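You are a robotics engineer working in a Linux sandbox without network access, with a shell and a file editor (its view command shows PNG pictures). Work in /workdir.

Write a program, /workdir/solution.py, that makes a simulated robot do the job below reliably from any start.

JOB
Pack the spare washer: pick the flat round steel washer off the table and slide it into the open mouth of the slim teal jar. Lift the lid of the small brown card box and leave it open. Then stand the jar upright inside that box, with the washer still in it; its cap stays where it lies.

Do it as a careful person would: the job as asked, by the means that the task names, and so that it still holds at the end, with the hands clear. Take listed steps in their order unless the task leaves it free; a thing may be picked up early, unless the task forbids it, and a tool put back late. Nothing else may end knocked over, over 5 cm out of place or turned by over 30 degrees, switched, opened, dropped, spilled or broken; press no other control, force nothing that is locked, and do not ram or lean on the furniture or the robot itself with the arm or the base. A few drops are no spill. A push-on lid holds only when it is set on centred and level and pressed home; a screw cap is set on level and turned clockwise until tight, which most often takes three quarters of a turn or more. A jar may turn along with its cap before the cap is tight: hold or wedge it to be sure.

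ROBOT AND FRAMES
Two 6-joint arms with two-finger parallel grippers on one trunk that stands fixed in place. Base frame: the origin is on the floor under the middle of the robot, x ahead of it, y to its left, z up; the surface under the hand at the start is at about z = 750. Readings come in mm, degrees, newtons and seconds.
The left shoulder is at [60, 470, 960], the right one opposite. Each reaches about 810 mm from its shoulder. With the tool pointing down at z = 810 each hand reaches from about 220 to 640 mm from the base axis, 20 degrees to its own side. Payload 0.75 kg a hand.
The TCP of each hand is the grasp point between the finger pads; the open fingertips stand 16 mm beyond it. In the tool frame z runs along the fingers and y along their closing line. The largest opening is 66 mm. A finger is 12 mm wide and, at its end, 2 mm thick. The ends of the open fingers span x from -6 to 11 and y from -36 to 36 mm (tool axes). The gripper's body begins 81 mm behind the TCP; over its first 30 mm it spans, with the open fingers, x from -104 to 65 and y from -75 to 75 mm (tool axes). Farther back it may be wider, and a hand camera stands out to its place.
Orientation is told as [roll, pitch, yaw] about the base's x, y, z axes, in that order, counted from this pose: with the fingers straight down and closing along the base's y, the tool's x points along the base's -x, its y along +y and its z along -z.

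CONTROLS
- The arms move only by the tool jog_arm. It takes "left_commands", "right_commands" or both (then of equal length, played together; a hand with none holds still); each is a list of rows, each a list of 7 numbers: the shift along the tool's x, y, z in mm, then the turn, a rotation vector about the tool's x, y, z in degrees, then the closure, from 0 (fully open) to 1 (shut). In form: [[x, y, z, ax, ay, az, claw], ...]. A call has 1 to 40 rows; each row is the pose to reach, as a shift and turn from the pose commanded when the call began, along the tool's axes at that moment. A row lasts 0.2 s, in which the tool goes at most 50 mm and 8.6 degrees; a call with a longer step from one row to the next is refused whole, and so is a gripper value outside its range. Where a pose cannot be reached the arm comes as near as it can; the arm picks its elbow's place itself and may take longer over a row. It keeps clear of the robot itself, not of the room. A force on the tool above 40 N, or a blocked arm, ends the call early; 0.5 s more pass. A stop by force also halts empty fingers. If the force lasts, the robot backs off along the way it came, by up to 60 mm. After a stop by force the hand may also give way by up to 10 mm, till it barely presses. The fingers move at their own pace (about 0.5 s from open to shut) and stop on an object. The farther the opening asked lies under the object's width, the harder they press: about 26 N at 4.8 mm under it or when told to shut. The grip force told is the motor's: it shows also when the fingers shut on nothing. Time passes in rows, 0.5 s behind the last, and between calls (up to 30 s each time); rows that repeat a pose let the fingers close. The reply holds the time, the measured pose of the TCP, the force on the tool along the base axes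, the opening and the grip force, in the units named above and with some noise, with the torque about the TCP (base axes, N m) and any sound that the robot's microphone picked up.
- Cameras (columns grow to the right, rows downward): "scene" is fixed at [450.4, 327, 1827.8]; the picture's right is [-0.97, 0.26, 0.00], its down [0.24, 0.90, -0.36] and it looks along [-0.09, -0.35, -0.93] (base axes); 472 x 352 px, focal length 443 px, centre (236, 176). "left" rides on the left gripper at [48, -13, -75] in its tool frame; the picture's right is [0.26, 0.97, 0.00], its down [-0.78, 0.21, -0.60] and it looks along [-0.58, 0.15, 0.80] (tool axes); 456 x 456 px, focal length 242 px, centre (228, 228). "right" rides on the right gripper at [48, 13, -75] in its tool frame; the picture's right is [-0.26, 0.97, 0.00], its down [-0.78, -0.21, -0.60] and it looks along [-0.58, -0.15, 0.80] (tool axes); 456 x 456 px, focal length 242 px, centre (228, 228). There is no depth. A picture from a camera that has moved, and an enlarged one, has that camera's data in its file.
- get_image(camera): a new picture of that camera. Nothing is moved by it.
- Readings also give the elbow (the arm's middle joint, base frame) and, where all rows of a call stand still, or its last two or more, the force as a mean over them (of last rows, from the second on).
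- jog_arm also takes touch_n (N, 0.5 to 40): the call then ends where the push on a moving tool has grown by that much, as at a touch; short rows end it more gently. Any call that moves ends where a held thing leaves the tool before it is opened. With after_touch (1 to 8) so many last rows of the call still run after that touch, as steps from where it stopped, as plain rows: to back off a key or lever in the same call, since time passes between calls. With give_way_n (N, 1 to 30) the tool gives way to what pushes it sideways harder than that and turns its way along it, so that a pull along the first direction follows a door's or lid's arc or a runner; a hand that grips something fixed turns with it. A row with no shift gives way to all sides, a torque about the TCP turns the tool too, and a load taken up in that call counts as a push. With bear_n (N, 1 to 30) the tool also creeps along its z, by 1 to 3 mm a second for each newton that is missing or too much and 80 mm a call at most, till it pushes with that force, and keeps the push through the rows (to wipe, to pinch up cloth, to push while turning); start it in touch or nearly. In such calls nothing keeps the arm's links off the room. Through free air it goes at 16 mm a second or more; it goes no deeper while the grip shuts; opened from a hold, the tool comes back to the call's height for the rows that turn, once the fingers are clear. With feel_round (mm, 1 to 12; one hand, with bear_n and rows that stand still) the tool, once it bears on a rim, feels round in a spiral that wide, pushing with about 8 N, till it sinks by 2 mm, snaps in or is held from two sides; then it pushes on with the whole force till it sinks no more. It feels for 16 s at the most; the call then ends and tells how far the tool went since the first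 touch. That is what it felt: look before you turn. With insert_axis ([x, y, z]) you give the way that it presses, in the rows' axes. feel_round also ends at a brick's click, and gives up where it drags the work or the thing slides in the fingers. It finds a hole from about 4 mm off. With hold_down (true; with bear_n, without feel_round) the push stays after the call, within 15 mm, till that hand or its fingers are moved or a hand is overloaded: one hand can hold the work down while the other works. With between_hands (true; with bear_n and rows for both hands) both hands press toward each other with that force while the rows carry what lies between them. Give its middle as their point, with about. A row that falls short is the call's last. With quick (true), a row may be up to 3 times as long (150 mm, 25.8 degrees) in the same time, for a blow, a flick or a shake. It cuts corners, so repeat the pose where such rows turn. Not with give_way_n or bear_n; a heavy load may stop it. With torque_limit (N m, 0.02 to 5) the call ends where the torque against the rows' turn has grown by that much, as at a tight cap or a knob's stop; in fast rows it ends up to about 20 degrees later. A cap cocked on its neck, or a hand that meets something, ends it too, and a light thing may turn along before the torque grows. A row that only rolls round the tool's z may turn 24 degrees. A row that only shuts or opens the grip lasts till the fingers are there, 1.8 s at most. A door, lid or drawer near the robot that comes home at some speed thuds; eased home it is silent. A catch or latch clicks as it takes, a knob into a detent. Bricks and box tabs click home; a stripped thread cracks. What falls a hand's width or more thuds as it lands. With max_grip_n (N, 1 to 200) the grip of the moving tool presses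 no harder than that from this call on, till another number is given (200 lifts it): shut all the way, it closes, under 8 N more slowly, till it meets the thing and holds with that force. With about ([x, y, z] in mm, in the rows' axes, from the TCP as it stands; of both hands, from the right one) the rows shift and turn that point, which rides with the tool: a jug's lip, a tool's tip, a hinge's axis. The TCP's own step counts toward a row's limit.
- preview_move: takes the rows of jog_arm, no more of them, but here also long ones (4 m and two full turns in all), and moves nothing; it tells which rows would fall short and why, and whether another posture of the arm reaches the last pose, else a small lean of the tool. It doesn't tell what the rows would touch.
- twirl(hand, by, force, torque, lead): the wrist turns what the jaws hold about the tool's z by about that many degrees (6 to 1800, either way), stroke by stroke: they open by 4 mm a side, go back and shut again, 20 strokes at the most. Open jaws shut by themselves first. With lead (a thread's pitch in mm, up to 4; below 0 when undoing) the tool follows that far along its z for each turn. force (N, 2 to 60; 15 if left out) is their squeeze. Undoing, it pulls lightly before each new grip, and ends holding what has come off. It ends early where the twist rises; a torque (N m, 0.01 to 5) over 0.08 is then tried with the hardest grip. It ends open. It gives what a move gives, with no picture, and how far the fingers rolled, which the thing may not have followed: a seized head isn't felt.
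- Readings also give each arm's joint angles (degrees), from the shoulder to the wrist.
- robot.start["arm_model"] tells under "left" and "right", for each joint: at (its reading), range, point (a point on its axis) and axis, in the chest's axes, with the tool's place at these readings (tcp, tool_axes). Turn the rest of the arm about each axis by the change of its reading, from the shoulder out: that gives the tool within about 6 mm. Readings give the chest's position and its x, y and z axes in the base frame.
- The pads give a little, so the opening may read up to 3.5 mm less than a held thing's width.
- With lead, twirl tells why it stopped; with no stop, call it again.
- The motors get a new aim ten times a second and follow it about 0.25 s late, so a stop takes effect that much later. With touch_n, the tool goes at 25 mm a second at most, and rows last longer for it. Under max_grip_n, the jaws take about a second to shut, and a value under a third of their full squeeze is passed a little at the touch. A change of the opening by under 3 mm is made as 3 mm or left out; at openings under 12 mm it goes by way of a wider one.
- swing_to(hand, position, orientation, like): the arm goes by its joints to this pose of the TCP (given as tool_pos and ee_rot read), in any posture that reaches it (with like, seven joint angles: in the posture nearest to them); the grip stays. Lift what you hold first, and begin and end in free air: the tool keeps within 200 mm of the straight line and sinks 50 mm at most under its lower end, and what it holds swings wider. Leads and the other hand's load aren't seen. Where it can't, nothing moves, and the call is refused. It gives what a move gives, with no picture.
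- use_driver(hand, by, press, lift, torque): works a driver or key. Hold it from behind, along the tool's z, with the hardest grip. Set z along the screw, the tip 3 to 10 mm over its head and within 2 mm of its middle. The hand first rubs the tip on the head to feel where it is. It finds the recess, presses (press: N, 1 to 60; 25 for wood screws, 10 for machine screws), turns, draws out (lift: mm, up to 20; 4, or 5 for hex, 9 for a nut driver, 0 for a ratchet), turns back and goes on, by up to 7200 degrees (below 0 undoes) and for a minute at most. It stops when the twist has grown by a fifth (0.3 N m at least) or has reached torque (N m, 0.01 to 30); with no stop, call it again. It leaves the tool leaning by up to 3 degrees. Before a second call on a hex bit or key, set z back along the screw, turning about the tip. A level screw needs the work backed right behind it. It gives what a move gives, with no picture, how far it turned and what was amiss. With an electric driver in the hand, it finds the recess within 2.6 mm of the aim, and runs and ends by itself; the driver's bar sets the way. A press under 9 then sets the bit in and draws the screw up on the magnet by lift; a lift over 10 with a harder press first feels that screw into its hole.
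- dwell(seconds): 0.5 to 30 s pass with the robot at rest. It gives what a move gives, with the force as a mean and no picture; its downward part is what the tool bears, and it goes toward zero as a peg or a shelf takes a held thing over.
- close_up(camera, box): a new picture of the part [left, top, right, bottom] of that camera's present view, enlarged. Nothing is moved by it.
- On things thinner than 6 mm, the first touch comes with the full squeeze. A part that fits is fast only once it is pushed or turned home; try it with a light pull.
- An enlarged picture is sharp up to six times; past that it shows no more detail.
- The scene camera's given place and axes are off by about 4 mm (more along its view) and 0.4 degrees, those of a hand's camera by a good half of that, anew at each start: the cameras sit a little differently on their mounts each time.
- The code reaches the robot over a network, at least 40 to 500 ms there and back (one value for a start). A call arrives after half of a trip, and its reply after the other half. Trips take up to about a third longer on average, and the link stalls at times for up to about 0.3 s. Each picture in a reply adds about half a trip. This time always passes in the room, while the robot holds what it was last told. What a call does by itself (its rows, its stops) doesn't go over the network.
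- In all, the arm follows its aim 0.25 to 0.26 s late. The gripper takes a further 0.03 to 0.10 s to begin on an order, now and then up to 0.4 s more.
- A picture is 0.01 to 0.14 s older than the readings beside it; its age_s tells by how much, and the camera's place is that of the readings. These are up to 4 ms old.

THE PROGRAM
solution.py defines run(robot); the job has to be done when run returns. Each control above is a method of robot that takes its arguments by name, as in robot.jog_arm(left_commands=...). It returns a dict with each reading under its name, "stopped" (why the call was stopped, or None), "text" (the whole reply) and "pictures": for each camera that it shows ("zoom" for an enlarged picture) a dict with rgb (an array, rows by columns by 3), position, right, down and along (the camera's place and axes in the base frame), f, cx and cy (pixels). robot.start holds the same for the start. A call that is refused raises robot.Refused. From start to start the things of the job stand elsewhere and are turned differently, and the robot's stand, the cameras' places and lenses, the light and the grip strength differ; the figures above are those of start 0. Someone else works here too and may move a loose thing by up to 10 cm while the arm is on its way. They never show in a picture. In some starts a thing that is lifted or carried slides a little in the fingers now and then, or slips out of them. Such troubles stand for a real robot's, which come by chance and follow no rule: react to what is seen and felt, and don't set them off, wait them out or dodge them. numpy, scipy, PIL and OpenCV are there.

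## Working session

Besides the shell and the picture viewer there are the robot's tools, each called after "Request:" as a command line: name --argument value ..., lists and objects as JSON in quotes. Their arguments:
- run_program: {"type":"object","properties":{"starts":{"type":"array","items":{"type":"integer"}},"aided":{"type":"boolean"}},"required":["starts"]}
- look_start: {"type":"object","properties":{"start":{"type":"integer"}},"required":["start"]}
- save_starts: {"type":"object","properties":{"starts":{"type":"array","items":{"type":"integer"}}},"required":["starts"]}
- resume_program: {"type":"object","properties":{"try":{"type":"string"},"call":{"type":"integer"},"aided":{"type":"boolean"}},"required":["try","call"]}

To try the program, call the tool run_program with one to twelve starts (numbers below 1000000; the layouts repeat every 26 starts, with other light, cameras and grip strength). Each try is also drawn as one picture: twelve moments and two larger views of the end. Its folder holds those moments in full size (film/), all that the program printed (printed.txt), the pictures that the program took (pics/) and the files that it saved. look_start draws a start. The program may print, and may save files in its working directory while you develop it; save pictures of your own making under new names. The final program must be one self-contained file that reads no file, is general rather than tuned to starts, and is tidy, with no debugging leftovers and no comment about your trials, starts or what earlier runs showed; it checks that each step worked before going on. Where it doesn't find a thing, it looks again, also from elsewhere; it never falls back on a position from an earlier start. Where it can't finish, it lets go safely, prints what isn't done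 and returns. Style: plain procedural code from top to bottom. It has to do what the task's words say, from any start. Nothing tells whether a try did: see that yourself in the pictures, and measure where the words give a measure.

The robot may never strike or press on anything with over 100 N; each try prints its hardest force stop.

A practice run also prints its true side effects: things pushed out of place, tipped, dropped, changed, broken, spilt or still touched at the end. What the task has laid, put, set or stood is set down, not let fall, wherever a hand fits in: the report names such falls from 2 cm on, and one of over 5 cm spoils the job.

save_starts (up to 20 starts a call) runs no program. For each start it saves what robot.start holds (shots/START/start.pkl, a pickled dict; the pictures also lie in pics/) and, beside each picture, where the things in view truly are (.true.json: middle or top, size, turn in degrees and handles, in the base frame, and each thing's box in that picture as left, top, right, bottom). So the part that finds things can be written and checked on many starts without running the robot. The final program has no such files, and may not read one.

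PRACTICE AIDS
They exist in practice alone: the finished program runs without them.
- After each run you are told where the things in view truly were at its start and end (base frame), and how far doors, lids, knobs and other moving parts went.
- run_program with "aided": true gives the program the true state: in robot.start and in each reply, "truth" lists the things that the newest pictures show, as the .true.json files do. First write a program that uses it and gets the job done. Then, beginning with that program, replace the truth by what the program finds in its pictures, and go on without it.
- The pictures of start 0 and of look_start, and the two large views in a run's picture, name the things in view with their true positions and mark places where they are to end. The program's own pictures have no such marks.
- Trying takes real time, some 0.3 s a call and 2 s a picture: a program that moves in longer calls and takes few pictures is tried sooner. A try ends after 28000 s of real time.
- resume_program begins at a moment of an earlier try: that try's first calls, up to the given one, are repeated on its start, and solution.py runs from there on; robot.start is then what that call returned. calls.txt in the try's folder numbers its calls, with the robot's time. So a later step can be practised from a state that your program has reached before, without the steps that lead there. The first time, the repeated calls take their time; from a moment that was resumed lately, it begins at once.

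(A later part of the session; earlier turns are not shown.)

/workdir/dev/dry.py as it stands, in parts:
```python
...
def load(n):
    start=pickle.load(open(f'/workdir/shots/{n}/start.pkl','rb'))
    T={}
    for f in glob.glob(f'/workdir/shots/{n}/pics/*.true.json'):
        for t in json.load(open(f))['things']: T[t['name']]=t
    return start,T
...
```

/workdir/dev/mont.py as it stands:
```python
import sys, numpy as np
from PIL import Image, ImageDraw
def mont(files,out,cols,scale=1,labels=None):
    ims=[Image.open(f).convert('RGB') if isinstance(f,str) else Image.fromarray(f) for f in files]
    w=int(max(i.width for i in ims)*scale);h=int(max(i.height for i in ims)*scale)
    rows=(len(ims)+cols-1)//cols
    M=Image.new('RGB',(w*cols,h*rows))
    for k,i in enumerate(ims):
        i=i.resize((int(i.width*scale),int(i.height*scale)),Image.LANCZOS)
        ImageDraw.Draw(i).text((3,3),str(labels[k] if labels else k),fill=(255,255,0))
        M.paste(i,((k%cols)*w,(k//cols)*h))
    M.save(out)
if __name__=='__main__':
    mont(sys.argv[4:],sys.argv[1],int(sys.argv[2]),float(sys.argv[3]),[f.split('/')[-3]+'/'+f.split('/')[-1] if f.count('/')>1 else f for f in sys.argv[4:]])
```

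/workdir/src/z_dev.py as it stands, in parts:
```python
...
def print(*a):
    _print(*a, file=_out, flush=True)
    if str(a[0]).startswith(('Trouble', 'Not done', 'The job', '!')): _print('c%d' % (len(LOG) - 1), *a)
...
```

```bash
cd /workdir; cat src/g_jar.py src/h_run.py src/z_dev.py; cat dev/build.sh
```

```text
# ---------------------------------------------------------------- the jar
# While the jar is held, state["held"] has the hand, the grip (the jar's pose in the tool frame), the doubt
# about that (a covariance) and the way of its foot from where it stood to above the box.  The other hand watches.

CARRY_HEIGHT, OVER_RIM, OVER_NUTS = 25.0, BOX_H + 20, 32.0
JAR_ENDS = [[0, 0, 0], [0, 0, JAR_H]]


def jar_in_hand(state):
    pose, grip = hand_pose(state, state["held"]["hand"]), state["held"]["grip"]
    return placed(pose, grip[0]), pose[1] @ grip[1]


def foot_in_box(state):
    return seen_from(state["box"], jar_in_hand(state)[0])


def grip_for(pitch):
    """The jar's pose in the tool frame when the fingers lie on both sides of its neck."""
    rotation = hand_down(0, pitch).T
    return np.array([2.5, 0, 8]) - (JAR_H - 5) * rotation[:, 2], rotation


def holding_pose(hand, grip, foot):
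    """The tool's pose that holds the jar upright over a point, pointing away from the shoulder."""
    axis = grip[1][:, 2]
    ahead = unit(np.cross([0, 1, 0], axis))
    rotation = rot_z(heading(foot - shoulder_of(hand))) @ np.array([ahead, np.cross(axis, ahead), axis])
    return foot - rotation @ grip[0], rotation


def gap_beside_box(box, feet):
    """The level gap between a jar on each of these feet and the box with its open lid."""
    local = seen_from(box, feet)[:, :2]
    return np.min([np.linalg.norm(np.maximum(abs(local - [middle, 0]) - [half, BOX_Y], 0), axis=1) - JAR_R
                   for middle, half in ((0, BOX_X), (-BOX_X - 32, 24))], 0)


def ways_to_box(state):
    """Ways for the jar's foot with their costs: low to beside the box, clear of the lid, then up and over it."""
    box, start = state["box"], state["jar"][0]
    options = []
    for azimuth in range(-90, 91, 15):
        beside = eye_at(box[0], heading(box[1][:, 0]) + azimuth, 0, 125) + 15 * box[1][:, 0]
        for detour in [(start + beside) / 2] + [eye_at(box[0], angle, 0, 175) for angle in range(0, 360, 30)]:
            low = np.vstack([np.linspace(start, detour, 7), np.linspace(detour, beside, 7)[1:]])
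            gaps = gap_beside_box(box, low)
            if gaps.min() > min(25, gaps[0] - 1):
                length = np.linalg.norm(np.diff(low, axis=0), axis=1).sum()
                high = [beside + OVER_RIM * UP, placed(box, [6, 0, OVER_RIM])]
                options.append((length / 4 + abs(azimuth) / 16, np.vstack([low + CARRY_HEIGHT * UP, high])))
    return options


def plan_carry(state):
    """The hand, the grip and the way with which the jar can be both taken and stood in the box."""
    ends = [state["jar"][0], state["box"][0] + 15 * UP, state["box"][0] + (OVER_RIM + 10) * UP]

    def room_along(hand, pitch, feet):
        return room_in(postures_for(state, hand, [holding_pose(hand, grip_for(pitch), foot) for foot in feet]))

    ways = ways_to_box(state)
    options = [(2 * abs(pitch - 34) + cost, hand, pitch, way) for hand in SIDE for pitch in range(10, 76, 5)
               if room_along(hand, pitch, ends) > 0.3 for cost, way in ways]
    plan = cheapest(options, lambda hand, pitch, way: room_along(hand, pitch, [*ends, *way[::2], way[-2]]))
    if plan is None:
        raise Trouble("no hand can take the jar to the box")
    return {"hand": plan[0], "grip": grip_for(plan[1]), "way": plan[2], "doubt": np.diag([60.0, 60.0, 0.0]) ** 2}


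def pick_up_jar(state):
    held = plan_carry(state)
    hand = held["hand"]

    def back(distance, higher=0.0):
        position, rotation = holding_pose(hand, held["grip"], state["jar"][0])
        return position - distance * rotation[:, 2] + higher * UP, rotation

    park(state, other(hand))
    travel(state, hand, joints_to_reach(state, hand, back(100, 10)))
    fix_on(state, hand, "jar", first=True)
    settle_on(state, hand, "jar", back(45, 5), 2.5)
    settle_on(state, hand, "jar", back(0), 1.8, 30)
    if np.linalg.norm((state["jar"][0] - held["way"][0])[:2]) > 15:
        raise Trouble("the jar has been moved")
    shut_on(state, hand, 2 * NECK_R, "jar")
    pose = hand_pose(state, hand)
    state["held"] = dict(held, grip=(seen_from(pose, state["jar"][0]) * [1, 0, 1], pose[1].T))


def carry(state, feet, speed):
    """Carries the upright jar over these points."""
    hand, grip = state["held"]["hand"], state["held"]["grip"]
    stopped = glide(state, hand, [holding_pose(hand, grip, foot) for foot in feet], speed)
    state["jar"] = jar_in_hand(state)
    if not holds(state, hand):
        raise Trouble("the jar slipped out of the fingers")
    if stopped:
        raise Trouble("the jar has met something")


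def watching_postures(state, hand):
    """Two postures in which a free hand sees the box: from aside, and as much along its long walls as can be."""
    box, middle = state["box"], state["box"][0] + 90 * UP
    shown = np.vstack([corners_of("box", box), corners_of("jar", (middle - 30 * UP, box[1]))[::3]])

    def best(cost_of):
        eyes = []
        for azimuth, elevation, distance in product(range(-170, 171, 10), (18, 33), (280, 350, 430, 520, 620)):
            eye = eye_at(middle, heading(box[1][:, 0]) + azimuth, elevation, distance)
            hidden = gap_to_jar(np.column_stack([np.linspace(eye, middle, 20), np.full(20, 10)]), state["jar"]) < 0
            if np.linalg.norm(eye - shoulder_of(hand)) < 750:
                eyes.append((cost_of(azimuth, hidden) + distance / 20 - elevation / 5, eye))
        joints = posture_to_look(state, hand, eyes, middle, sights=(2.0, 0.6), shown=shown)
        if joints is None:
            raise Trouble("no camera can get a view of the box")
        return joints

    along = best(lambda azimuth, hidden: 0.7 * abs(abs(azimuth) - 85))
    facing = heading(seen_from(box, placed(pose_at_joints(state, hand, along), state[hand]["camera"]["eye"])))
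    aside = best(lambda azimuth, hidden: 15 * hidden - 90 * min(abs(np.sin(np.radians(azimuth - facing))), 0.75))
    return aside, along


def walls_facing(box, eye):
    """The corners of those walls and of the lid that show an eye their outer side."""
    x, y, z = seen_from(box, eye)
    walls = [block(*np.sign([x, x]) * BOX_X, -BOX_Y, BOX_Y, 0, BOX_H)] * int(abs(x) > BOX_X)
    walls += [block(-BOX_X, BOX_X, *np.sign([y, y]) * BOX_Y, 0, BOX_H)] * int(abs(y) > BOX_Y)
    if heading([x + BOX_X, z - BOX_H]) % 360 > box[2]:
        walls.append(box_parts(box[2])[1])
    return [placed(box, wall) for wall in walls]


def sight_jar(state, hand, first=False):
    """One view of box and jar from a hand; returns the eye, the jar's foot and its top in the box's frame."""
    box, jar, tcp = state["box"], state["jar"], hand_pose(state, hand)[0]
    doubt = 22 + 0.1 * np.linalg.norm(box[0] - tcp) if first else 10.0
    view = take_view(state, hand, np.vstack([corners_of("box", box), corners_of("jar", jar)]), doubt)
    tilt = 3.0 if first else 1.0
    box_view = dict(view, hidden=view["hidden"] | (cv2.dilate(view["maps"][..., 2], np.ones((7, 7))) > 0.25))
    seen_box, share = align([box_view], box_outline, box, tcp, [doubt / 2] * 3 + [tilt, tilt, 2 * tilt, 2], doubt, 8)
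    note(box_view, "box", box, seen_box, share, "watch")  # DEV
    if share < LEAST_SHARE["box"]:
        raise Trouble("the box is not where it was seen")
    for wall in walls_facing(seen_box, view["eye"]):
        hide(view, wall)
    guess = carried_over(jar, box, seen_box)
    seen_jar, share = align([view], jar_outline, guess, placed(guess, [0, 0, JAR_H]),
                            [doubt / 2] * 3 + [1.5 * tilt, 1.5 * tilt, 0], doubt, 8)
    note(view, "jar", guess, seen_jar, share, "watch")  # DEV
    if share < LEAST_SHARE["jar"]:
        raise Trouble("the jar is not where it should be")
    correct_hand(state, hand, "box", seen_box)
    return seen_from(seen_box, [view["eye"], *placed(seen_jar, JAR_ENDS)])


def correct_grip(state, sight):
    """Corrects the jar's pose in the fingers by a sight, which counts far more across its line than along it.

    The height is left to the arm's readings.
    """
    held, ends = state["held"], seen_from(state["box"], placed(jar_in_hand(state), JAR_ENDS))
    line = unit((sight[1] - sight[0]) * [1, 1, 0])
    doubt = held["doubt"] + np.diag([1.0, 1.0, 0.0])
    gain = doubt @ np.linalg.inv(doubt + 400 * np.outer(line, line) + 0.4 * np.eye(3))
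    foot, top = placed(state["box"], ends + (sight[1:] - ends) @ gain.T)
    pose = hand_pose(state, held["hand"])
    state["jar"] = foot, turn(np.degrees(np.cross(UP, unit(top - foot))))
    held["grip"], held["doubt"] = (seen_from(pose, foot), pose[1].T @ state["jar"][1]), doubt - gain @ doubt
    print("   foot", foot_in_box(state), "seen", sight[1], "tilt", (state["box"][1].T @ state["jar"][1][:, 2])[:2] * 57.3, "eye", sight[0], true_foot())  # DEV


def carry_beside_box(state):
    """Carries the jar to beside the box; returns the postures from which the other hand is to watch it."""
    hand, grip, way = (state["held"][key] for key in ("hand", "grip", "way"))
    carry(state, way[:-2], 60)
    for foot in (*way[-2:], state["box"][0]):
        pose = holding_pose(hand, grip, foot)
        state[hand]["reserved"] += [arm_balls(hand, pose, joints=joints_to_reach(state, hand, pose)),
                                    [[*(foot + z * UP), JAR_R] for z in range(20, int(JAR_H), 30)]]
    return watching_postures(state, other(hand))


def enter_box(state, aside, along):
    """Lowers the jar's foot between the box's long walls; where it lands on the rim, tries again a little off."""
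    hand, watcher = state["held"]["hand"], other(state["held"]["hand"])

    def look_from(posture):
        travel(state, watcher, posture, 150)
        correct_grip(state, sight_jar(state, watcher, first=True))

    def go_to(x, z, speed=20):
        carry(state, [placed(state["box"], [x, np.clip(foot_in_box(state)[1], -4, 4), z])], speed)
        sight = sight_jar(state, watcher)
        correct_grip(state, sight)
        return max(foot_in_box(state)[2], sight[1][2] - 8)

    look_from(aside)
    carry(state, state["held"]["way"][-2:], 50)
    for x in (0, 0, 2.5, -2.5, 5, -5):
        go_to(3, BOX_H + 16)
        look_from(along)
        for z in (BOX_H + 10, BOX_H + 5):
            go_to(x, z)
        for _ in range(4):
            miss = x - foot_in_box(state)[0]
            if abs(miss) < 1.0:
                break
            nudge(state, hand, state["held"]["grip"][0], 0.8 * miss * state["box"][1][:, 0])
            print("   nudge", miss, x - foot_in_box(state)[0])  # DEV
        if go_to(x, BOX_H - 9) < BOX_H - 4:
            return
        go_to(foot_in_box(state)[0], OVER_RIM)
        look_from(aside)
    raise Trouble("the jar does not go into the box")


def lower_till_borne(state):
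    """Lowers the jar in small steps till two in a row fall short."""
    place, short = jar_in_hand(state)[0][:2], 0
    for _ in range(20):
        height = jar_in_hand(state)[0][2]
        carry(state, [np.append(place, height - 4)], 15)
        print("   down", height - jar_in_hand(state)[0][2], foot_in_box(state), true_foot())  # DEV
        short = short + 1 if jar_in_hand(state)[0][2] > height - 2.4 else 0
        if short >= 2 + (height > TABLE + OVER_NUTS):
            return


def set_jar_down(state):
    """Stands the jar where it is if its foot is in the box, else back where it came from, and lets go."""
    hand, way = state["held"]["hand"], state["held"]["way"]
    foot, within = jar_in_hand(state)[0], foot_in_box(state)
    if abs(within[0]) > BOX_X or abs(within[1]) > BOX_Y or within[2] > BOX_H - 4:
        nearest = np.argmin(np.linalg.norm(way - foot, axis=1))
        carry(state, [np.append(foot[:2], way[nearest][2]), *way[nearest::-1]], 50)
    lower_till_borne(state)
    state["held"] = None
    set_fingers(state, hand, FULL_OPENING)
    position, rotation = hand_pose(state, hand)
    glide(state, hand, [(position - back * rotation[:, 2] + up * UP, rotation) for back, up in ((20, 20), (75, 30))], 40)


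def check_jar_in_box(state, hand, first):
    _, foot, top = sight_jar(state, hand, first)
    print("end", foot, top, state["box"][2], true_foot())  # DEV
    if abs(foot[0]) > 15 or abs(foot[1]) > BOX_Y - 15 or foot[2] > BOX_H - 7 or unit(top - foot)[2] < 0.985:
        raise Trouble("the jar does not stand in the box")


def stand_jar_in_box(state):
    find(state, "jar")
    if np.linalg.norm(state["jar"][0] - state["box"][0]) < BOX_Y - 10:
        watcher = min(SIDE, key=lambda hand: np.linalg.norm(state["box"][0] - shoulder_of(hand)))
        travel(state, watcher, watching_postures(state, watcher)[state["attempt"] % 2])
        check_jar_in_box(state, watcher, first=True)
        return
    find(state, "box")
    if state["box"][2] < 90:
        open_lid(state)
    pick_up_jar(state)
    watcher = other(state["held"]["hand"])
    enter_box(state, *carry_beside_box(state))
    set_jar_down(state)
    check_jar_in_box(state, watcher, first=False)


# ---------------------------------------------------------------- the job

def back_off(state):
    """Sets a held jar down and takes the empty hands up and out of the way, so that a step can begin."""
    if state["held"] is not None and holds(state, state["held"]["hand"]):
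        set_jar_down(state)
    if state["held"] is not None:
        state["jar"], state["held"] = on_table(jar_in_hand(state)[0]), None
    for hand in free_hands(state):
        state[hand]["reserved"] = []
        joints = read_joints(state, hand)
        higher = raised(hand, joints, min(tool_at(hand, joints)[0][2] + 70, TABLE + JAR_H + 90))
        if higher[1] < joints[1]:
            follow(state, hand, postures_between(hand, joints, higher, 70))
        if state[hand]["claw"]:
            set_fingers(state, hand, FULL_OPENING)
    for hand in free_hands(state):
        park(state, hand)


def hands_clear(state):
    """Leaves both hands empty and away from the things."""
    for hand in SIDE:
        if holds(state, hand) and state["held"] is None:
            lay_washer_back(state, hand)
    back_off(state)


def accomplish(state, step):
    """Tries a step till its own check passes, six times at the most; tells whether it did."""
    for attempt in range(6):
        state["attempt"] = attempt
        try:
            back_off(state)
            step(state)
            return True
        except (Trouble, state["robot"].Refused) as trouble:
            print("Trouble:", trouble)
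    return False


def run(robot):
    state = new_state(robot)
    for hand in SIDE:
        calibrate_camera(state, hand)
    undone = [(put_washer_in_jar, "putting the washer into the jar"), (open_lid, "opening the box's lid"),
              (stand_jar_in_box, "standing the jar in the box")]
    while undone and accomplish(state, undone[0][0]):
        undone.pop(0)
    if not accomplish(state, hands_clear):
        undone.append((hands_clear, "taking the hands clear"))
    print("Not done: " + "; ".join(words for _, words in undone) if undone else "The job is done.")


import pickle, traceback
np.set_printoptions(precision=1, suppress=True, linewidth=200)
DEBUG, LOG = [], []
_print, _out = print, open('dev.txt', 'w')
def print(*a):
    _print(*a, file=_out, flush=True)
    if str(a[0]).startswith(('Trouble', 'Not done', 'The job', '!')): _print('c%d' % (len(LOG) - 1), *a)
class Recorder:
    def __init__(self, robot): self._r = robot; self.start = robot.start; self.Refused = robot.Refused; self.n = 0; LOG.append(('start', {}, robot.start))
    def complete(self):
        if len(self.start.get('pictures') or {}) < 3 or 'left_tool_pos' not in self.start:
            self.start = dict(self._r.dwell(seconds=0.5))
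            self.start['pictures'] = {c: self._r.get_image(camera=c)['pictures'][c] for c in ('scene', 'left', 'right')}
        return self
    def __getattr__(self, name):
        f = getattr(self._r, name)
        def call(**kw):
            r = f(**kw); self.n += 1
            LOG.append((name, kw, {k: v for k, v in r.items() if k != 'pictures'}))
            if r.get('stopped'): print('! stopped:', r['stopped'][:90])
            for l in r['text'].split('\n'):
                if l.startswith('heard'): print('  call', self.n, l)
            return r
        return call
_make_view = make_view
def make_view(picture, *a):
    v = _make_view(picture, *a); v['rgb'] = picture['rgb']; return v
def truth(name):
    for _, _, r in LOG[::-1]:
        for t in r.get('truth') or []:
            if t['name'] == name: return t
def true_foot():
    j, l = truth('teal ribbed jar'), truth('bolt box lid')
    if not (j and l): return ''
    ax = unit(np.array(l['axis'])); v = np.array([-ax[1], ax[0], 0])
    g = truth('spares box'); box = on_table(g['top'], heading(v))
    t = truth('teal jar')
    return 'true centre %s foot %s z %s tilt %s lid %s' % (seen_from(box, j['centre']), t and seen_from(box, t['top']), j['foot_top_z'], j['tilt'], l['now'])
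def note(view, thing, before, after, share, tag):
    print('%2d c%d' % (len(DEBUG), len(LOG) - 1), tag, thing, round(share, 2), after[0] - before[0], turn_vector(after[1] @ before[1].T), *np.round(after[2:], 1))
    DEBUG.append(({k: v.copy() if k == 'hidden' else v for k, v in view.items() if k not in ('maps', 'colours')}, thing, before, after, tag, len(LOG) - 1))
def dev_dump():
    for n, (view, thing, before, after, tag, _) in enumerate(DEBUG):
        im = view['rgb'].copy()
        for pose, col in ((before, (0, 0, 255)), (after, (255, 0, 0))):
            _, px, _, _ = outline_in_view(view, OUTLINES[thing], pose)
            for p, o in zip(px, in_sight(view, px)):
                if o: cv2.circle(im, (int(p[0]), int(p[1])), 1, col, -1)
        cv2.putText(im, '%d %s' % (n, tag), (4, im.shape[0] - 8), 0, .7, (255, 255, 0), 2)
        cv2.imwrite('fit_%02d.jpg' % n, im[..., ::-1])
    pickle.dump({'log': LOG, 'fits': DEBUG}, open('log.pkl', 'wb'))
_run = run
def run(robot):
    try: _run(Recorder(robot).complete())
    finally: dev_dump()

def true_box():
    l = truth('bolt box lid'); ax = unit(np.array(l['axis'])); v = np.array([-ax[1], ax[0], 0])
    return (*on_table(np.array(l['pivot']) + 36 * v, heading(v)), l['now']), l['pivot'][2], (truth('bolt box') or {}).get('tilt')
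#!/bin/bash
# build.sh [experiment.py] : development build;  build.sh final : clean build
cd /workdir
if [ "$1" = final ]; then cat src/[a-y]_*.py | grep -v '# DEV$' > solution.py
else cat src/[a-y]_*.py $1 src/z_dev.py > solution.py; fi
python3 -m py_compile solution.py
```

```bash
cd /workdir; ls runs/ | tail -15; ls runs/022_start67; grep -v "settle\|error" runs/022_start67/dev.txt | cut -c1-230 | head -150
```

```text
021_start38
021_start40
021_start45
022_start52
022_start53
022_start54
022_start56
022_start57
022_start59
022_start60
022_start61
022_start63
022_start65
022_start66
022_start67
calls.txt
dev.txt
film
film.png
fit_00.jpg
fit_01.jpg
fit_02.jpg
fit_03.jpg
fit_04.jpg
fit_05.jpg
fit_06.jpg
fit_07.jpg
fit_08.jpg
fit_09.jpg
fit_10.jpg
fit_11.jpg
fit_12.jpg
fit_13.jpg
fit_14.jpg
fit_15.jpg
fit_16.jpg
fit_17.jpg
fit_18.jpg
fit_19.jpg
fit_20.jpg
fit_21.jpg
fit_22.jpg
fit_23.jpg
fit_24.jpg
fit_25.jpg
fit_26.jpg
fit_27.jpg
fit_28.jpg
fit_29.jpg
fit_30.jpg
fit_31.jpg
fit_32.jpg
fit_33.jpg
fit_34.jpg
fit_35.jpg
fit_36.jpg
fit_37.jpg
fit_38.jpg
fit_39.jpg
fit_40.jpg
fit_41.jpg
fit_42.jpg
fit_43.jpg
fit_44.jpg
fit_45.jpg
fit_46.jpg
fit_47.jpg
fit_48.jpg
fit_49.jpg
fit_50.jpg
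fit_51.jpg
fit_52.jpg
fit_53.jpg
fit_54.jpg
fit_55.jpg
fit_56.jpg
fit_57.jpg
fit_58.jpg
fit_59.jpg
fit_60.jpg
fit_61.jpg
fit_62.jpg
log.pkl
pics
printed.txt
solution.py
 0 c6 search scene jar 0.99 [ 1.   4.8 -0.1] [ 0.2 -0.3 -0. ]
 1 c8 search scene box 0.89 [ 2.5 -8.1 -0.4] [ 0.4 -0.4 11.7] -0.0
 2 c10 search scene washer 0.84 [-0.8 -0.9 -0.1] [ 0. -0.  0.]
chosen ['right', 0, 0, 0] 1.5
 3 c12 fix right washer 1.0 [-9.7  0.9 -1.1] [ 0.7  1.3 -0. ]
 4 c14 fix right washer 0.99 [ 0.9 -1.6  1.1] [ 0.2 -0.   0. ]
 5 c17 fix right washer 1.0 [ 0.5 -0.7  0.5] [0.4 0.1 0. ]
 6 c19 fix right washer 1.0 [ 0.4 -0.1  0.1] [ 0.3 -0.1  0. ]
washer miss [ 0.2  0.5 -0. ]
shut on washer 22.8
chosen ['right', 0, 20, 0] 1.44
! stopped: stopped in row 12 (right hand): the held thing left the tool; the commanded pose is now th
  call 22 heard: thud
Trouble: the right arm was stopped on its way
 7 c27 search scene jar 1.0 [ 9.   0.7 -0.1] [ 0.1 -0.3 -0. ]
 8 c29 search scene washer 0.97 [-0.1 -0.6 -0.1] [ 0. -0.  0.]
chosen ['right', 0, 0, 0] 1.5
 9 c31 fix right washer 1.0 [-1.8  0.3 -0.9] [-0.2  0.6 -0. ]
10 c33 fix right washer 1.0 [ 0.7 -0.6  1.2] [-0.2 -0.3  0. ]
11 c36 fix right washer 1.0 [ 0.4 -0.2  0.2] [0.1 0.1 0. ]
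12 c38 fix right washer 1.0 [ 0.1 -0.1  0.1] [ 0.1 -0.   0. ]
washer miss [0.5 0.7 0.2]
shut on washer 22.4
chosen ['right', 0, 20, 0] 1.41
13 c42 fix right jar 0.88 [-1.4 -3.4  1.5] [-0.2  0.7 -0. ]
14 c45 fix right jar 0.8 [0.2 0.  0.1] [-0.1 -0.1  0. ]
  call 47 heard: thud
15 c51 fix right jar 0.94 [4.1 5.1 5.1] [ 0.8 -0.6  0. ]
16 c52 fix right jar 0.89 [0.2 0.2 0.4] [ 0.1 -0.   0. ]
17 c53 inside jar 0 [0. 0. 0.] [0. 0. 0.]
washer on floor 0.8513918 3.592404
18 c57 search scene jar 1.0 [ 0.9  4.7 -0.1] [ 0.1 -0.2 -0. ]
19 c59 search scene box 0.88 [  6.6 -12.1  -0.4] [ 0.5 -0.3  0.2] -0.0
20 c61 inspect box 0.75 [-7.3 -1.5 -8.4] [ 1.1  0.5 -1. ] 122.8
lid 122.8 ((array([488.4, 223. , 750. ]), array([[-0.6,  0.8,  0. ],
       [-0.8, -0.6, -0. ],
       [-0. ,  0. ,  1. ]]), -0.0), 800.0, 0)
21 c65 search scene jar 1.0 [ 0.9  4.6 -0.1] [ 0.1 -0.2 -0. ]
22 c67 search scene box 0.88 [  6.3 -11.9  -0.2] [ 0.3 -0.2 -0. ] -0.0
23 c69 search scene jar 1.0 [ 0.9  4.7 -0.1] [ 0.1 -0.2 -0. ]
24 c71 search scene box 0.85 [  7.  -12.5  -0.6] [ 0.5 -0.3 -0. ] -0.0
25 c73 inspect box 0.75 [-0.4  1.3 -1.1] [ 0.5 -0.3  0.2] 121.5
lid 121.5 ((array([488.4, 223. , 750. ]), array([[-0.6,  0.8,  0. ],
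       [-0.8, -0.6, -0. ],
       [-0. ,  0. ,  1. ]]), -0.0), 800.0, 0)
chosen ['left', 35] 1.5
26 c75 fix left jar 0.86 [  4.1 -13.4  19. ] [-3.5 -0.1  0. ]
27 c77 fix left jar 0.85 [0.9 0.7 0.8] [ 0. -0.  0.]
28 c79 fix left jar 0.84 [ 0.7 -0.3  0.3] [-0.  -0.1  0. ]
shut on jar 55.0
29 c84 watch box 0.71 [ 7.8 -3.5 -8. ] [-0.5 -1.8 -2.3] 121.1
30 c84 watch jar 0.96 [ 3.8  1.3 -5.7] [-0.3  1.4 -0. ]
   foot [  17.  -122.9   21.4] seen [  17.3 -123.    15.1] tilt [ 1.1 -1.5] eye [-230.3  -49.9  247.3] true centre [ -8.2 123.2 121. ] foot [ -7.  121.6  27. ] z [773.0, 969.0] tilt 1 lid -0.0
31 c87 watch box 0.7 [ 0.4  0.2 -1.1] [-0.3 -0.3 -0.1] 121.3
32 c87 watch jar 0.96 [-4.2 -3.7 -1. ] [-0.6  1.5 -0. ]
   foot [-2.8  0.8 64.7] seen [-4.1  0.5 63.8] tilt [ 2.4 -0.8] eye [-230.4  -51.1  247.8] true centre [  9.7  -2.5 164. ] foot [ 9.2 -0.3 70. ] z [816.0, 1012.0] tilt 1 lid -0.0
33 c90 watch box 0.57 [ -1.2  36.7 -17.4] [ 2.5 -2.  -0.5] 121.9
Trouble: the box is not where it was seen
   down 3.4257615511562562 [-229.2  -70.6   21.4] true centre [237.2  70.8 120. ] foot [ -0.9 125.2  30. ] z [770.0, 970.0] tilt 4 lid -0.0
   down 7.863539039174043 [-228.1  -70.    13.5] true centre [236.4  70.1 113. ] foot [ -0.9 125.2  30. ] z [763.0, 963.0] tilt 4 lid -0.0
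   down 3.387126641791724 [-228.7  -70.6   10.1] true centre [236.4  70.1 109. ] foot [ -0.9 125.2  30. ] z [759.0, 959.0] tilt 4 lid -0.0
   down 4.129199321355941 [-227.9  -71.8    6. ] true centre [235.8  70.9 105. ] foot [ -0.9 125.2  30. ] z [754.0, 955.0] tilt 4 lid -0.0
   down 3.9525679925810664 [-227.4  -71.     2.1] true centre [235.8  70.9 101. ] foot [ -0.9 125.2  30. ] z [751.0, 951.0] tilt 4 lid -0.0
   down 1.8573312240541782 [-228.1  -73.     0.2] true centre [236.6  71.5  99. ] foot [ -0.9 125.2  30. ] z [749.0, 949.0] tilt 4 lid -0.0
   down -0.18275539702665355 [-228.7  -75.6    0.4] true centre [236.   72.3  99. ] foot [ -0.9 125.2  30. ] z [749.0, 949.0] tilt 3 lid -0.0
34 c106 search scene jar 0.93 [ 6.7  3.  -0. ] [ 0.1 -0.3  0. ]
35 c108 search scene box 0.86 [ 2.4 -8.  -0.3] [ 0.3 -0.3 -0. ] -0.0
36 c110 search scene jar 0.95 [ 6.7  3.  -0.1] [ 0.1 -0.2  0. ]
37 c112 search scene box 0.84 [  6.5 -12.   -0.3] [ 0.4 -0.4 -0. ] -0.0
38 c114 inspect box 0.75 [ -5.4   7.1 -11.5] [ 0.6  2.  -0.3] 0.0
label 0.11314700543880463 0.511966347694397
39 c114 turned box 1.0 [-10.6   0.6 -11.3] [ 0.3  2.2 -0.3] 0.0
lid 0.0 ((array([488.4, 223. , 750. ]), array([[-0.6,  0.8,  0. ],
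       [-0.8, -0.6, -0. ],
       [-0. ,  0. ,  1. ]]), -0.0), 800.0, 0)
chosen ['left', 0, 42, 0, 0, -1] 1.5
40 c116 fix left box 0.99 [ 3.3 -2.7 -0. ] [ 0.1 -0.5  0.1] 0.0
41 c118 fix left box 0.99 [-0.7  0.  -0.3] [-0.3 -0.3  0.1] 0.0
42 c120 fix left box 0.99 [ 0.2  0.1 -0.1] [ 0.  -0.1  0.3] 0.0
43 c127 search scene box 0.94 [ 11.8 -15.   -0. ] [ 0.2  0.  -0.7] 122.3
44 c129 inspect box 0.98 [17.9  0.8  2.5] [-0.2 -3.3  0.2] 122.3
lid 122.3 ((array([488. , 224.3, 750. ]), array([[-0.6,  0.8,  0. ],
       [-0.8, -0.6, -0. ],
       [-0. ,  0. ,  1. ]]), 122.3), 800.0, 0)
chosen ['left', 35] 1.5
45 c131 fix left jar 0.85 [-14.4   0.4   1.4] [-0.1  1.9 -0. ]
46 c133 fix left jar 0.96 [0.7 0.8 0.3] [0.2 0.  0. ]
47 c135 fix left jar 0.92 [-0.2 -0.3  0.2] [-0.1  0.  -0. ]
48 c137 fix left jar 0.88 [ 0.2  0.1 -0. ] [0.1 0.  0. ]
shut on jar 55.0
49 c141 watch box 0.98 [-12.3  -3.7 -15.2] [-0.3  2.5  1.4] 122.5
50 c141 watch jar 0.84 [ 2.1 -4.2  3.1] [-1.8  0.9  0. ]
   foot [139.2  36.5  26.3] seen [139.2  36.5  29.2] tilt [-1.8 -0.5] eye [354.3 -74.1 323.2] true centre [138.8  34.8 125. ] foot [139.6  35.4  31. ] z [777.0, 973.0] tilt 1 lid 122.3
51 c144 watch box 0.96 [ 0.2 -0.4  0.1] [-0.   0.1  0. ] 122.1
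52 c144 watch jar 0.85 [-1.8  1.4  2.3] [-0.2  0.8 -0. ]
   foot [ 9.7 -4.4 65.5] seen [ 3.2 -3.2 67.8] tilt [-1.1  0.5] eye [354.2 -75.4 320.9] true centre [  6.1  -2.7 165. ] foot [ 5.4 -3.3 71. ] z [816.0, 1013.0] tilt 1 lid 122.3
53 c147 watch box 0.92 [ 7.5  6.5 18.4] [ 1.5 -1.9 -0.3] 122.3
54 c147 watch jar 0.97 [ 0.9  9.1 -0.5] [ 2.9 -0.   0. ]
   foot [ 5.4 -3.7 65.2] seen [ 2.1 -9.5 64.7] tilt [0.  0.3] eye [143.6 245.3 271.5] true centre [  6.1  -2.7 164. ] foot [ 4.6 -4.  71. ] z [816.0, 1013.0] tilt 1 lid 122.3
55 c149 watch box 0.94 [ 0.2 -0.3  0.2] [-0.  -0.1  0. ] 122.5
56 c149 watch jar 0.95 [-2.8  5.8 -0.1] [1.8 0.9 0. ]
   foot [ 1.  -4.8 59.7] seen [ -2.1 -10.4  59.6] tilt [-0.1  0.3] eye [143.3 245.5 269.3] true centre [  1.   -4.4 158. ] foot [-0.5 -5.6 65. ] z [810.0, 1007.0] tilt 1 lid 122.3
57 c151 watch box 0.92 [-0.   0.2 -0.1] [ 0. -0.  0.] 122.7
58 c151 watch jar 0.72 [-2.   4.   0.9] [ 1.5  0.6 -0. ]
   foot [-0.4 -4.5 53.8] seen [-2.5 -8.3 54.7] tilt [0.  0.1] eye [143.4 245.7 269.4] true centre [  0.4  -3.6 152. ] foot [-0.4 -4.2 59. ] z [804.0, 1001.0] tilt 1 lid 122.3
59 c153 watch box 0.92 [-0.1 -0.2  0.2] [-0.  -0.  -0.1] 122.7
60 c153 watch jar 0.74 [-1.4  2.4  1.6] [ 0.6  0.4 -0. ]
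   foot [ 1.  -4.1 42.4] seen [-0.2 -6.5 44. ] tilt [-0.2 -0. ] eye [142.8 245.9 269.1] true centre [  1.8  -3.7 141. ] foot [ 0.4 -3.6 48. ] z [793.0, 989.0] tilt 1 lid 122.3
   down 4.300069333676447 [ 1.3 -3.9 38.1] true centre [  1.8  -3.7 137. ] foot [ 1.  -4.4 44. ] z [789.0, 985.0] tilt 1 lid 122.3
   down 4.199846570344221 [ 1.2 -5.  33.9] true centre [  2.4  -4.5 133. ] foot [ 1.  -4.4 40. ] z [785.0, 981.0] tilt 1 lid 122.3
   down 3.2966465290136284 [ 1.2 -2.7 30.6] true centre [  1.9  -2.3 130. ] foot [ 1.1 -2.9 36. ] z [782.0, 978.0] tilt 1 lid 122.3
   down 3.498159689663453 [ 0.8 -3.6 27.1] true centre [  2.6  -3.1 126. ] foot [ 0.4 -3.6 33. ] z [778.0, 974.0] tilt 1 lid 122.3
   down 4.394584139171798 [ 1.3 -3.2 22.7] true centre [  2.6  -3.1 122. ] foot [ 0.4 -3.6 29. ] z [774.0, 970.0] tilt 1 lid 122.3
   down 0.8929032075858458 [ 0.7 -2.5 21.8] true centre [  2.6  -3.1 121. ] foot [ 1.1 -2.9 28. ] z [773.0, 969.0] tilt 1 lid 122.4
   down 0.09362529109296247 [-0.2 -1.7 21.7] true centre [  1.9  -2.3 121. ] foot [-0.3 -2.8 27. ] z [773.0, 969.0] tilt 1 lid 122.4
61 c163 watch box 0.92 [ 0.2 -0.2  0. ] [-0.  -0.1 -0.1] 122.8
62 c163 watch jar 0.78 [-4.7  4.7  1.9] [1.3 2.  0. ]
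end [-0.9 -8.3 23.6] [ -1.4  -2.3 218.5] 122.8 true centre [  1.1  -2.9 121. ] foot [ 0.2 -5.  28. ] z [773.0, 970.0] tilt 1 lid 122.5
The job is done.
```

```bash
cd /workdir; python3 dev/mont.py /tmp/m.png 2 1.2 runs/022_start67/fit_{19,20,38,39}.jpg
```

```text
(no output)
```

View /tmp/m.png

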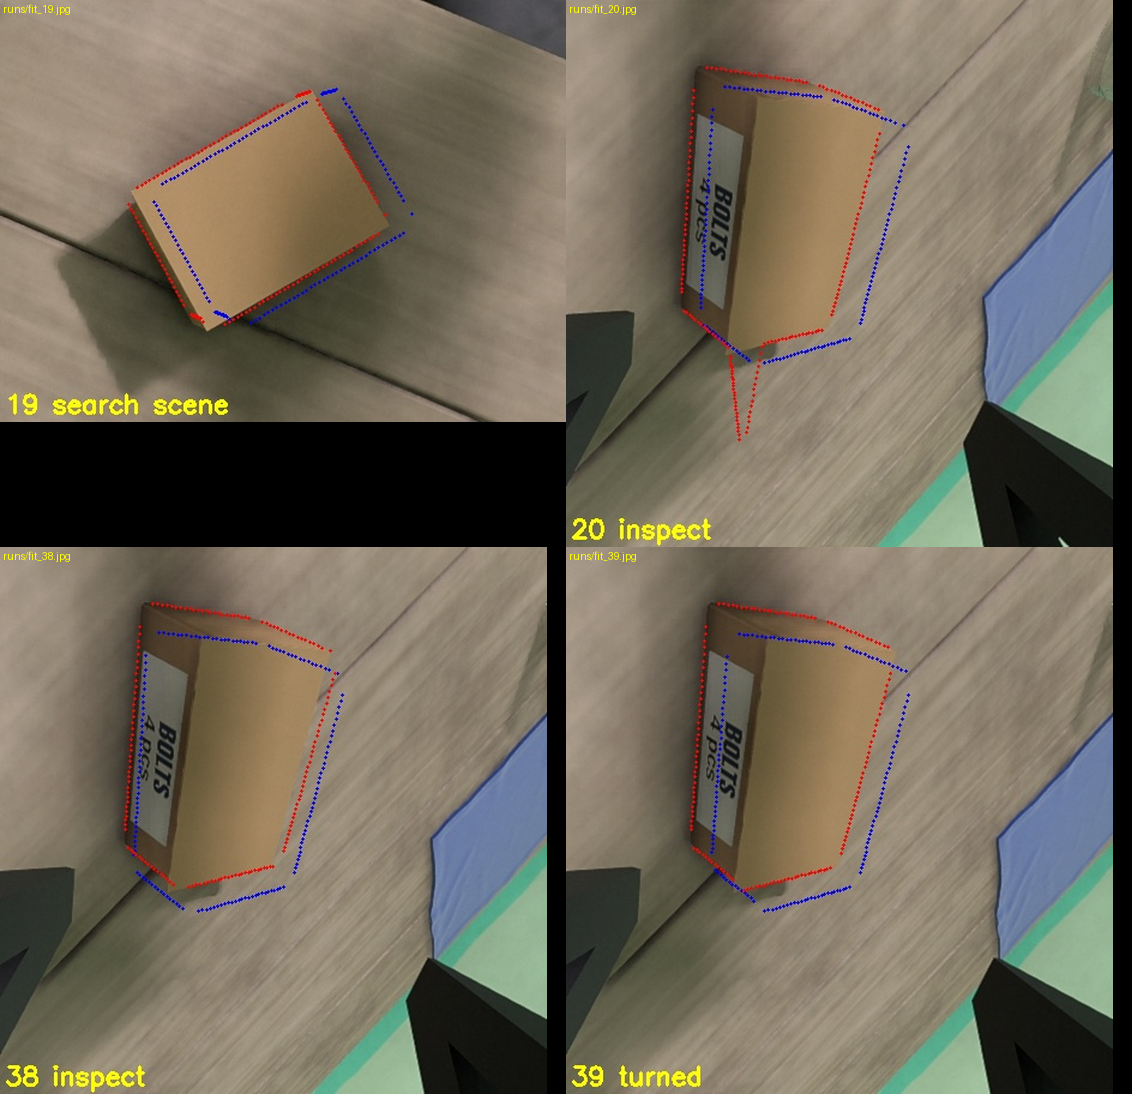

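```bash
cd /workdir; grep -v "settle\|error" runs/022_start65/dev.txt | cut -c1-230 | sed -n 28,110p; cat runs/022_start65/printed.txt | tail -30 | cut -c1-250
```

```text
16 c47 fix left box 0.95 [-0.2 -0.9 -2.5] [ 0.5 -0.4  0.4] 0.0
17 c49 fix left box 0.98 [-1.3  1.  -1.8] [0.7 0.3 0.1] 0.0
18 c56 search scene box 0.87 [18.6 10.6  0.4] [0.  0.2 0.1] 117.5
19 c58 inspect box 0.98 [  3.1 -14.9   9.6] [-1.5 -1.8 -1. ] 116.3
lid 116.3 ((array([605.5, 174.5, 750. ]), array([[-0.4, -0.9,  0. ],
       [ 0.9, -0.4,  0. ],
       [ 0. ,  0. ,  1. ]]), 117.7), 800.0, 0)
20 c62 search scene jar 0.88 [4.  4.5 0.3] [ 0.5 -0.1  0.2]
21 c64 search scene box 0.91 [18.7 10.5  0.3] [-0.1  0.1  0.1] 117.6
chosen ['left', 35] 1.5
22 c66 fix left jar 0.92 [ -8.2 -10.5  -1.3] [-0.7  1.  -0. ]
23 c69 fix left jar 0.93 [1.4 1.1 0.1] [ 0.1 -0.   0. ]
24 c71 fix left jar 0.87 [1.1 1.5 0.7] [ 0.1 -0.1  0. ]
shut on jar 55.0
! stopped: stopped in row 12 (left hand): the held thing left the tool; the commanded pose is now the
Trouble: the jar slipped out of the fingers
25 c78 search scene jar 0.87 [6.8 3.7 0.3] [ 0.4 -0.2 -0. ]
26 c80 search scene box 0.91 [18.7 10.5  0.3] [-0.   0.2 -0. ] 117.6
chosen ['left', 35] 1.5
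27 c82 fix left jar 0.94 [-2.4 -1.7 -1. ] [-0.   0.1 -0. ]
28 c84 fix left jar 0.95 [0.7 0.1 0.7] [-0.1 -0.   0. ]
29 c88 fix left jar 0.88 [ 1.5  1.1 -0.1] [ 0.1 -0.1  0. ]
shut on jar 55.0
30 c92 watch box 0.97 [-13.2  11.5   2.3] [1.2 0.4 1.1] 117.8
31 c92 watch jar 0.98 [-1.9 -1.1  3.4] [-0.6  1.   0. ]
   foot [ 47.3 123.9  24.8] seen [ 47.3 123.9  28.1] tilt [-0.2 -1.3] eye [-283.5  226.9  322. ] true centre [ 46.6 120.7 122. ] foot [ 47.9 121.2  29. ] z [774.0, 971.0] tilt 1 lid 117.7
32 c95 watch box 0.99 [1.  1.2 1.4] [ 0.1 -0.2  0.3] 117.8
33 c95 watch jar 0.81 [-0.8  1.6  2.8] [ 0.2  0.9 -0. ]
   foot [ 5.4  1.3 66.5] seen [ 4.2  2.3 69.3] tilt [-2.2  0.3] eye [-282.4  227.9  321.4] true centre [  4.    1.4 164. ] foot [ 5.3  1.9 70. ] z [816.0, 1012.0] tilt 1 lid 117.7
34 c97 watch box 0.96 [  3.  -10.8  -2.1] [-0.1  0.9  0.3] 116.6
35 c97 watch jar 0.83 [ 2.7  2.  -0.9] [-2.5 -0.1  0. ]
   foot [ 6.   0.8 66.5] seen [ 6.  -2.  65.7] tilt [ 0.1 -1. ] eye [ 11.3 359.7 325.8] true centre [  3.1   1.8 164. ] foot [ 5.3  1.9 70. ] z [816.0, 1012.0] tilt 1 lid 117.7
36 c99 watch box 0.95 [0.1 1.8 1.6] [ 0.1 -0.1 -0. ] 117.0
37 c99 watch jar 0.79 [ 2.4  0.9 -0.4] [ 0.5 -0.6 -0. ]
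   foot [-0.3  1.1 60.6] seen [-0.4 -1.5 60.2] tilt [-0.4  0. ] eye [  9.3 359.8 325.2] true centre [ -3.2   2.6 158. ] foot [-1.4  1.8 65. ] z [810.0, 1007.0] tilt 1 lid 117.7
38 c101 watch box 0.97 [ 0.1 -0.  -0.1] [ 0.   0.1 -0. ] 116.8
39 c101 watch jar 0.74 [ 2.2  0.8 -0.8] [ 0.3 -0.7  0. ]
   foot [-2.1  1.8 57.5] seen [-2.2 -0.4 56.8] tilt [ 0.2 -0.1] eye [  9.4 360.1 325. ] true centre [ -3.6   4.  155. ] foot [-3.2  2.6 61. ] z [807.0, 1003.0] tilt 1 lid 117.7
   nudge 2.0891135915837746 1.2087042008590527
   nudge 1.2087042008590527 -0.9955789215224151
40 c105 watch box 0.92 [ 0.1  0.3 -0.2] [ 0.1 -0.  -0. ] 116.9
41 c105 watch jar 0.74 [-2.8  2.5 -0.1] [1.  0.7 0. ]
   foot [ 0.6 -1.4 43.7] seen [ 1.5  0.1 43.6] tilt [-0.6  0.7] eye [  9.5 359.8 325.7] true centre [ -2.3   4.4 142. ] foot [ 1.7  3.6 48. ] z [793.0, 991.0] tilt 2 lid 117.7
   down 0.05121293405647975 [-0.7 -1.3 43.7] true centre [ -1.4   4.  142. ] foot [ 1.3  4.9 48. ] z [793.0, 990.0] tilt 2 lid 118.1
   down 0.6953060259139647 [-1.7 -2.2 43. ] true centre [ -1.4   4.  142. ] foot [ 1.7  5.8 48. ] z [793.0, 990.0] tilt 2 lid 118.2
   down -0.26596952170734767 [-0.6 -1.3 43.3] true centre [ -0.5   3.6 142. ] foot [ 1.3  4.9 49. ] z [794.0, 990.0] tilt 2 lid 118.3
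42 c111 watch box 0.49 [-0.1 -0.6  0.3] [ 0.1  0.  -0.2] 117.4
Trouble: the box is not where it was seen
Trouble: the jar is nowhere to be seen
Trouble: the jar is nowhere to be seen
Trouble: the jar is nowhere to be seen
Trouble: the jar is nowhere to be seen
Not done: standing the jar in the box
c73 ! stopped: stopped in row 12 (left hand): the held thing left the tool; the commanded pose is now the
c73 Trouble: the jar slipped out of the fingers
c111 Trouble: the box is not where it was seen
c137 Trouble: the jar is nowhere to be seen
c161 Trouble: the jar is nowhere to be seen
c190 Trouble: the jar is nowhere to be seen
c214 Trouble: the jar is nowhere to be seen
c214 Not done: standing the jar in the box
```

```bash
cd /workdir; grep -h "inspect\|turned" runs/021*/dev.txt runs/022*/dev.txt | awk '{print $3,$5,$NF}' | sort | uniq | tr '\n' ';'; echo; grep -h "^label" runs/02[12]*/dev.txt | awk '{printf "%.2f ", $2-$3}'; echo; grep -h "watch box" runs/022*/dev.txt | awk '{print $5}' | sort | uniq -c | tr '\n' ';'; echo;  grep -h "fix .* box" runs/022*/dev.txt | awk '{print $6}' | sort | uniq -c | tr '\n' ';'
```

```text
inspect 0.75 0.0;inspect 0.75 121.5;inspect 0.75 122.8;inspect 0.9 118.7;inspect 0.91 119.2;inspect 0.95 125.2;inspect 0.97 0.0;inspect 0.97 0.6;inspect 0.97 124.7;inspect 0.98 0.0;inspect 0.98 116.3;inspect 0.98 122.3;inspect 0.98 122.4;inspect 0.98 28.1;inspect 0.98 31.3;inspect 0.99 0.0;inspect 0.99 0.3;inspect 0.99 0.7;inspect 0.99 118.6;inspect 0.99 119.1;inspect 0.99 121.6;inspect 0.99 121.9;inspect 0.99 122.5;inspect 0.99 123.1;inspect 0.99 124.9;inspect 1.0 -0.0;inspect 1.0 0.0;inspect 1.0 1.2;inspect 1.0 1.8;inspect 1.0 120.1;inspect 1.0 120.6;inspect 1.0 121.5;inspect 1.0 121.7;turned 1.0 0.0;
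0.01 -0.01 -0.05 -0.01 0.01 0.01 -0.46 -0.48 -0.44 0.02 -0.01 0.09 -0.42 -0.01 -0.48 -0.03 -0.46 -0.00 -0.40 
      1 0.49;      1 0.57;      1 0.7;      1 0.71;      1 0.76;      1 0.79;      1 0.87;      1 0.88;      1 0.89;      4 0.91;     16 0.92;     11 0.93;      3 0.94;      6 0.95;     11 0.96;      8 0.97;     12 0.98;      7 0.99;      7 1.0;
      1 0.8;      1 0.83;      1 0.85;      2 0.89;      1 0.9;      5 0.92;      1 0.93;      1 0.94;      2 0.95;      3 0.96;      4 0.98;      9 0.99;      9 1.0;
```

```bash
cd /workdir; grep -h "^end" runs/022*/dev.txt | cut -c1-200; python3 dev/mont.py /tmp/m.png 3 0.9 runs/022_start67/fit_{43,44,49,53,57,61}.jpg; python3 - <<'E'
import pickle
L=pickle.load(open('/workdir/runs/022_start67/log.pkl','rb'))['log']
names={}
for i,(n,k,r) in enumerate(L):
    for t in r.get('truth') or []:
        names.setdefault(t['name'],[]).append((i,t))
for n,v in names.items():
    print(n, v[0][0], {k:x for k,x in v[0][1].items() if k not in('name','box')}); 
    if 'nut' in n or 'bolt' in n or 'spare' in n: print('   last', v[-1][0], {k:x for k,x in v[-1][1].items() if k not in('name','box')})
E
```

```text
end [ 0.4 -6.3 22.6] [ -0.2  -3.6 217.5] 122.2 true centre [  0.1  -1.  121. ] foot [ 0.6 -4.  28. ] z [773.0, 970.0] tilt 1 lid 122.6
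end [-2.4 -6.5 21.8] [ -4.   -2.9 216.8] 123.6 true centre [ -2.   1. 122.] foot [-1. -1. 28.] z [773.0, 970.0] tilt 1 lid 123.7
end [-0.8  9.8 20.8] [  1.1   5.1 215.7] 120.1 true centre [  1.3   0.6 121. ] foot [ 1.1 -2.6 28. ] z [773.0, 970.0] tilt 2 lid 119.9
end [ 1.   0.5 23.7] [  2.5   4.  218.6] 122.8 true centre [  2.2  -0.4 121. ] foot [ 1. -2. 28.] z [773.0, 969.0] tilt 1 lid 122.6
end [ 0.3 -1.7 22.9] [  2.3   2.  217.9] 119.4 true centre [  1.8  -3.9 121. ] foot [ 0.7 -6.7 28. ] z [773.0, 970.0] tilt 1 lid 119.5
end [ 0.2 -7.7 23.1] [  4.   -6.8 218.1] 121.1 true centre [ -0.  -4. 121.] foot [-0. -5. 28.] z [773.0, 969.0] tilt 1 lid 121.7
end [-0.9  3.3 23.7] [  0.8   9.5 218.6] 123.6 true centre [  0.1   3.2 121. ] foot [-1.2  0.7 28. ] z [773.0, 970.0] tilt 2 lid 123.9
end [-0.6 -0.6 23.8] [  0.9   3.7 218.8] 120.6 true centre [  0.2   3.2 121. ] foot [-0.5  1.3 28. ] z [773.0, 970.0] tilt 1 lid 120.5
end [ 2.8  3.2 23.4] [  2.1   2.2 218.4] 122.4 true centre [  1.9  -0.5 121. ] foot [ 0.5 -2.2 28. ] z [773.0, 969.0] tilt 1 lid 122.0
end [ 0.4 -1.2 23.6] [  1.    1.9 218.5] 124.7 true centre [  0.7  -2.1 121. ] foot [ 0.7 -3.5 28. ] z [773.0, 969.0] tilt 1 lid 124.6
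end [-0.9 -8.3 23.6] [ -1.4  -2.3 218.5] 122.8 true centre [  1.1  -2.9 121. ] foot [ 0.2 -5.  28. ] z [773.0, 970.0] tilt 1 lid 122.5
washer 0 {'centre': [502.0, -281.0, 751.0], 'size': [24.0, 24.0, 3.0], 'yaw': -131.0, 'tilt': 0, 'foot_top_z': [750.0, 753.0]}
teal jar 0 {'top': [396.0, -4.0, 754.0], 'size': [44.0, 44.0], 'yaw': -44.0}
bolt box lid 0 {'centre': [485.0, 220.0, 801.0], 'handles': [[462.0, 191.0, 801.0]], 'moves': 'turns', 'axis': [-0.78, 0.63, 0.0], 'pivot': [511.0, 251.0, 800.0], 'now': -0.0, 'shut_open': [0.0, 130.0]}
   last 166 {'centre': [525.0, 269.0, 834.0], 'handles': [[538.0, 284.0, 865.0]], 'moves': 'turns', 'axis': [-0.77, 0.64, 0.0], 'pivot': [511.0, 252.0, 800.0], 'now': 122.5, 'shut_open': [0.0, 130.0]}
teal ribbed jar 0 {'centre': [396.0, -4.0, 847.0], 'size': [64.0, 64.0, 195.0], 'yaw': -44.0, 'tilt': 0, 'foot_top_z': [750.0, 945.0]}
spares box 0 {'top': [488.0, 223.0, 754.0], 'size': [106.0, 66.0], 'yaw': -39.0}
   last 166 {'top': [488.0, 224.0, 754.0], 'size': [106.0, 66.0], 'yaw': -40.0}
bolt box 0 {'centre': [488.0, 223.0, 775.0], 'size': [112.0, 72.0, 50.0], 'yaw': -39.0, 'tilt': 0, 'foot_top_z': [750.0, 800.0]}
   last 165 {'centre': [488.0, 224.0, 775.0], 'size': [112.0, 72.0, 50.0], 'yaw': -40.0, 'tilt': 0, 'foot_top_z': [750.0, 800.0]}
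vice jaw 3 {'centre': [340.0, 680.0, 820.0], 'moves': 'slides', 'axis': [-1.0, 0.0, 0.0], 'now': 0.0, 'shut_open': [0.0, 80.0]}
vice screw bar 3 {'centre': [265.0, 680.0, 796.0], 'handles': [[263.0, 680.0, 796.0]], 'moves': 'turns', 'axis': [-1.0, 0.0, 0.0], 'pivot': [281.0, 680.0, 796.0], 'now': 0.0, 'shut_open': [0.0, 200.0]}
teal ribbed jar cap 11 {'centre': [750.0, -100.0, 760.0], 'size': [64.0, 64.0, 20.0], 'yaw': -90.0, 'tilt': 0, 'foot_top_z': [750.0, 770.0]}
tumbler 121 {'centre': [650.0, 604.0, 796.0], 'size': [80.0, 78.0, 92.0], 'yaw': -90.0, 'tilt': 0, 'foot_top_z': [750.0, 842.0]}
```

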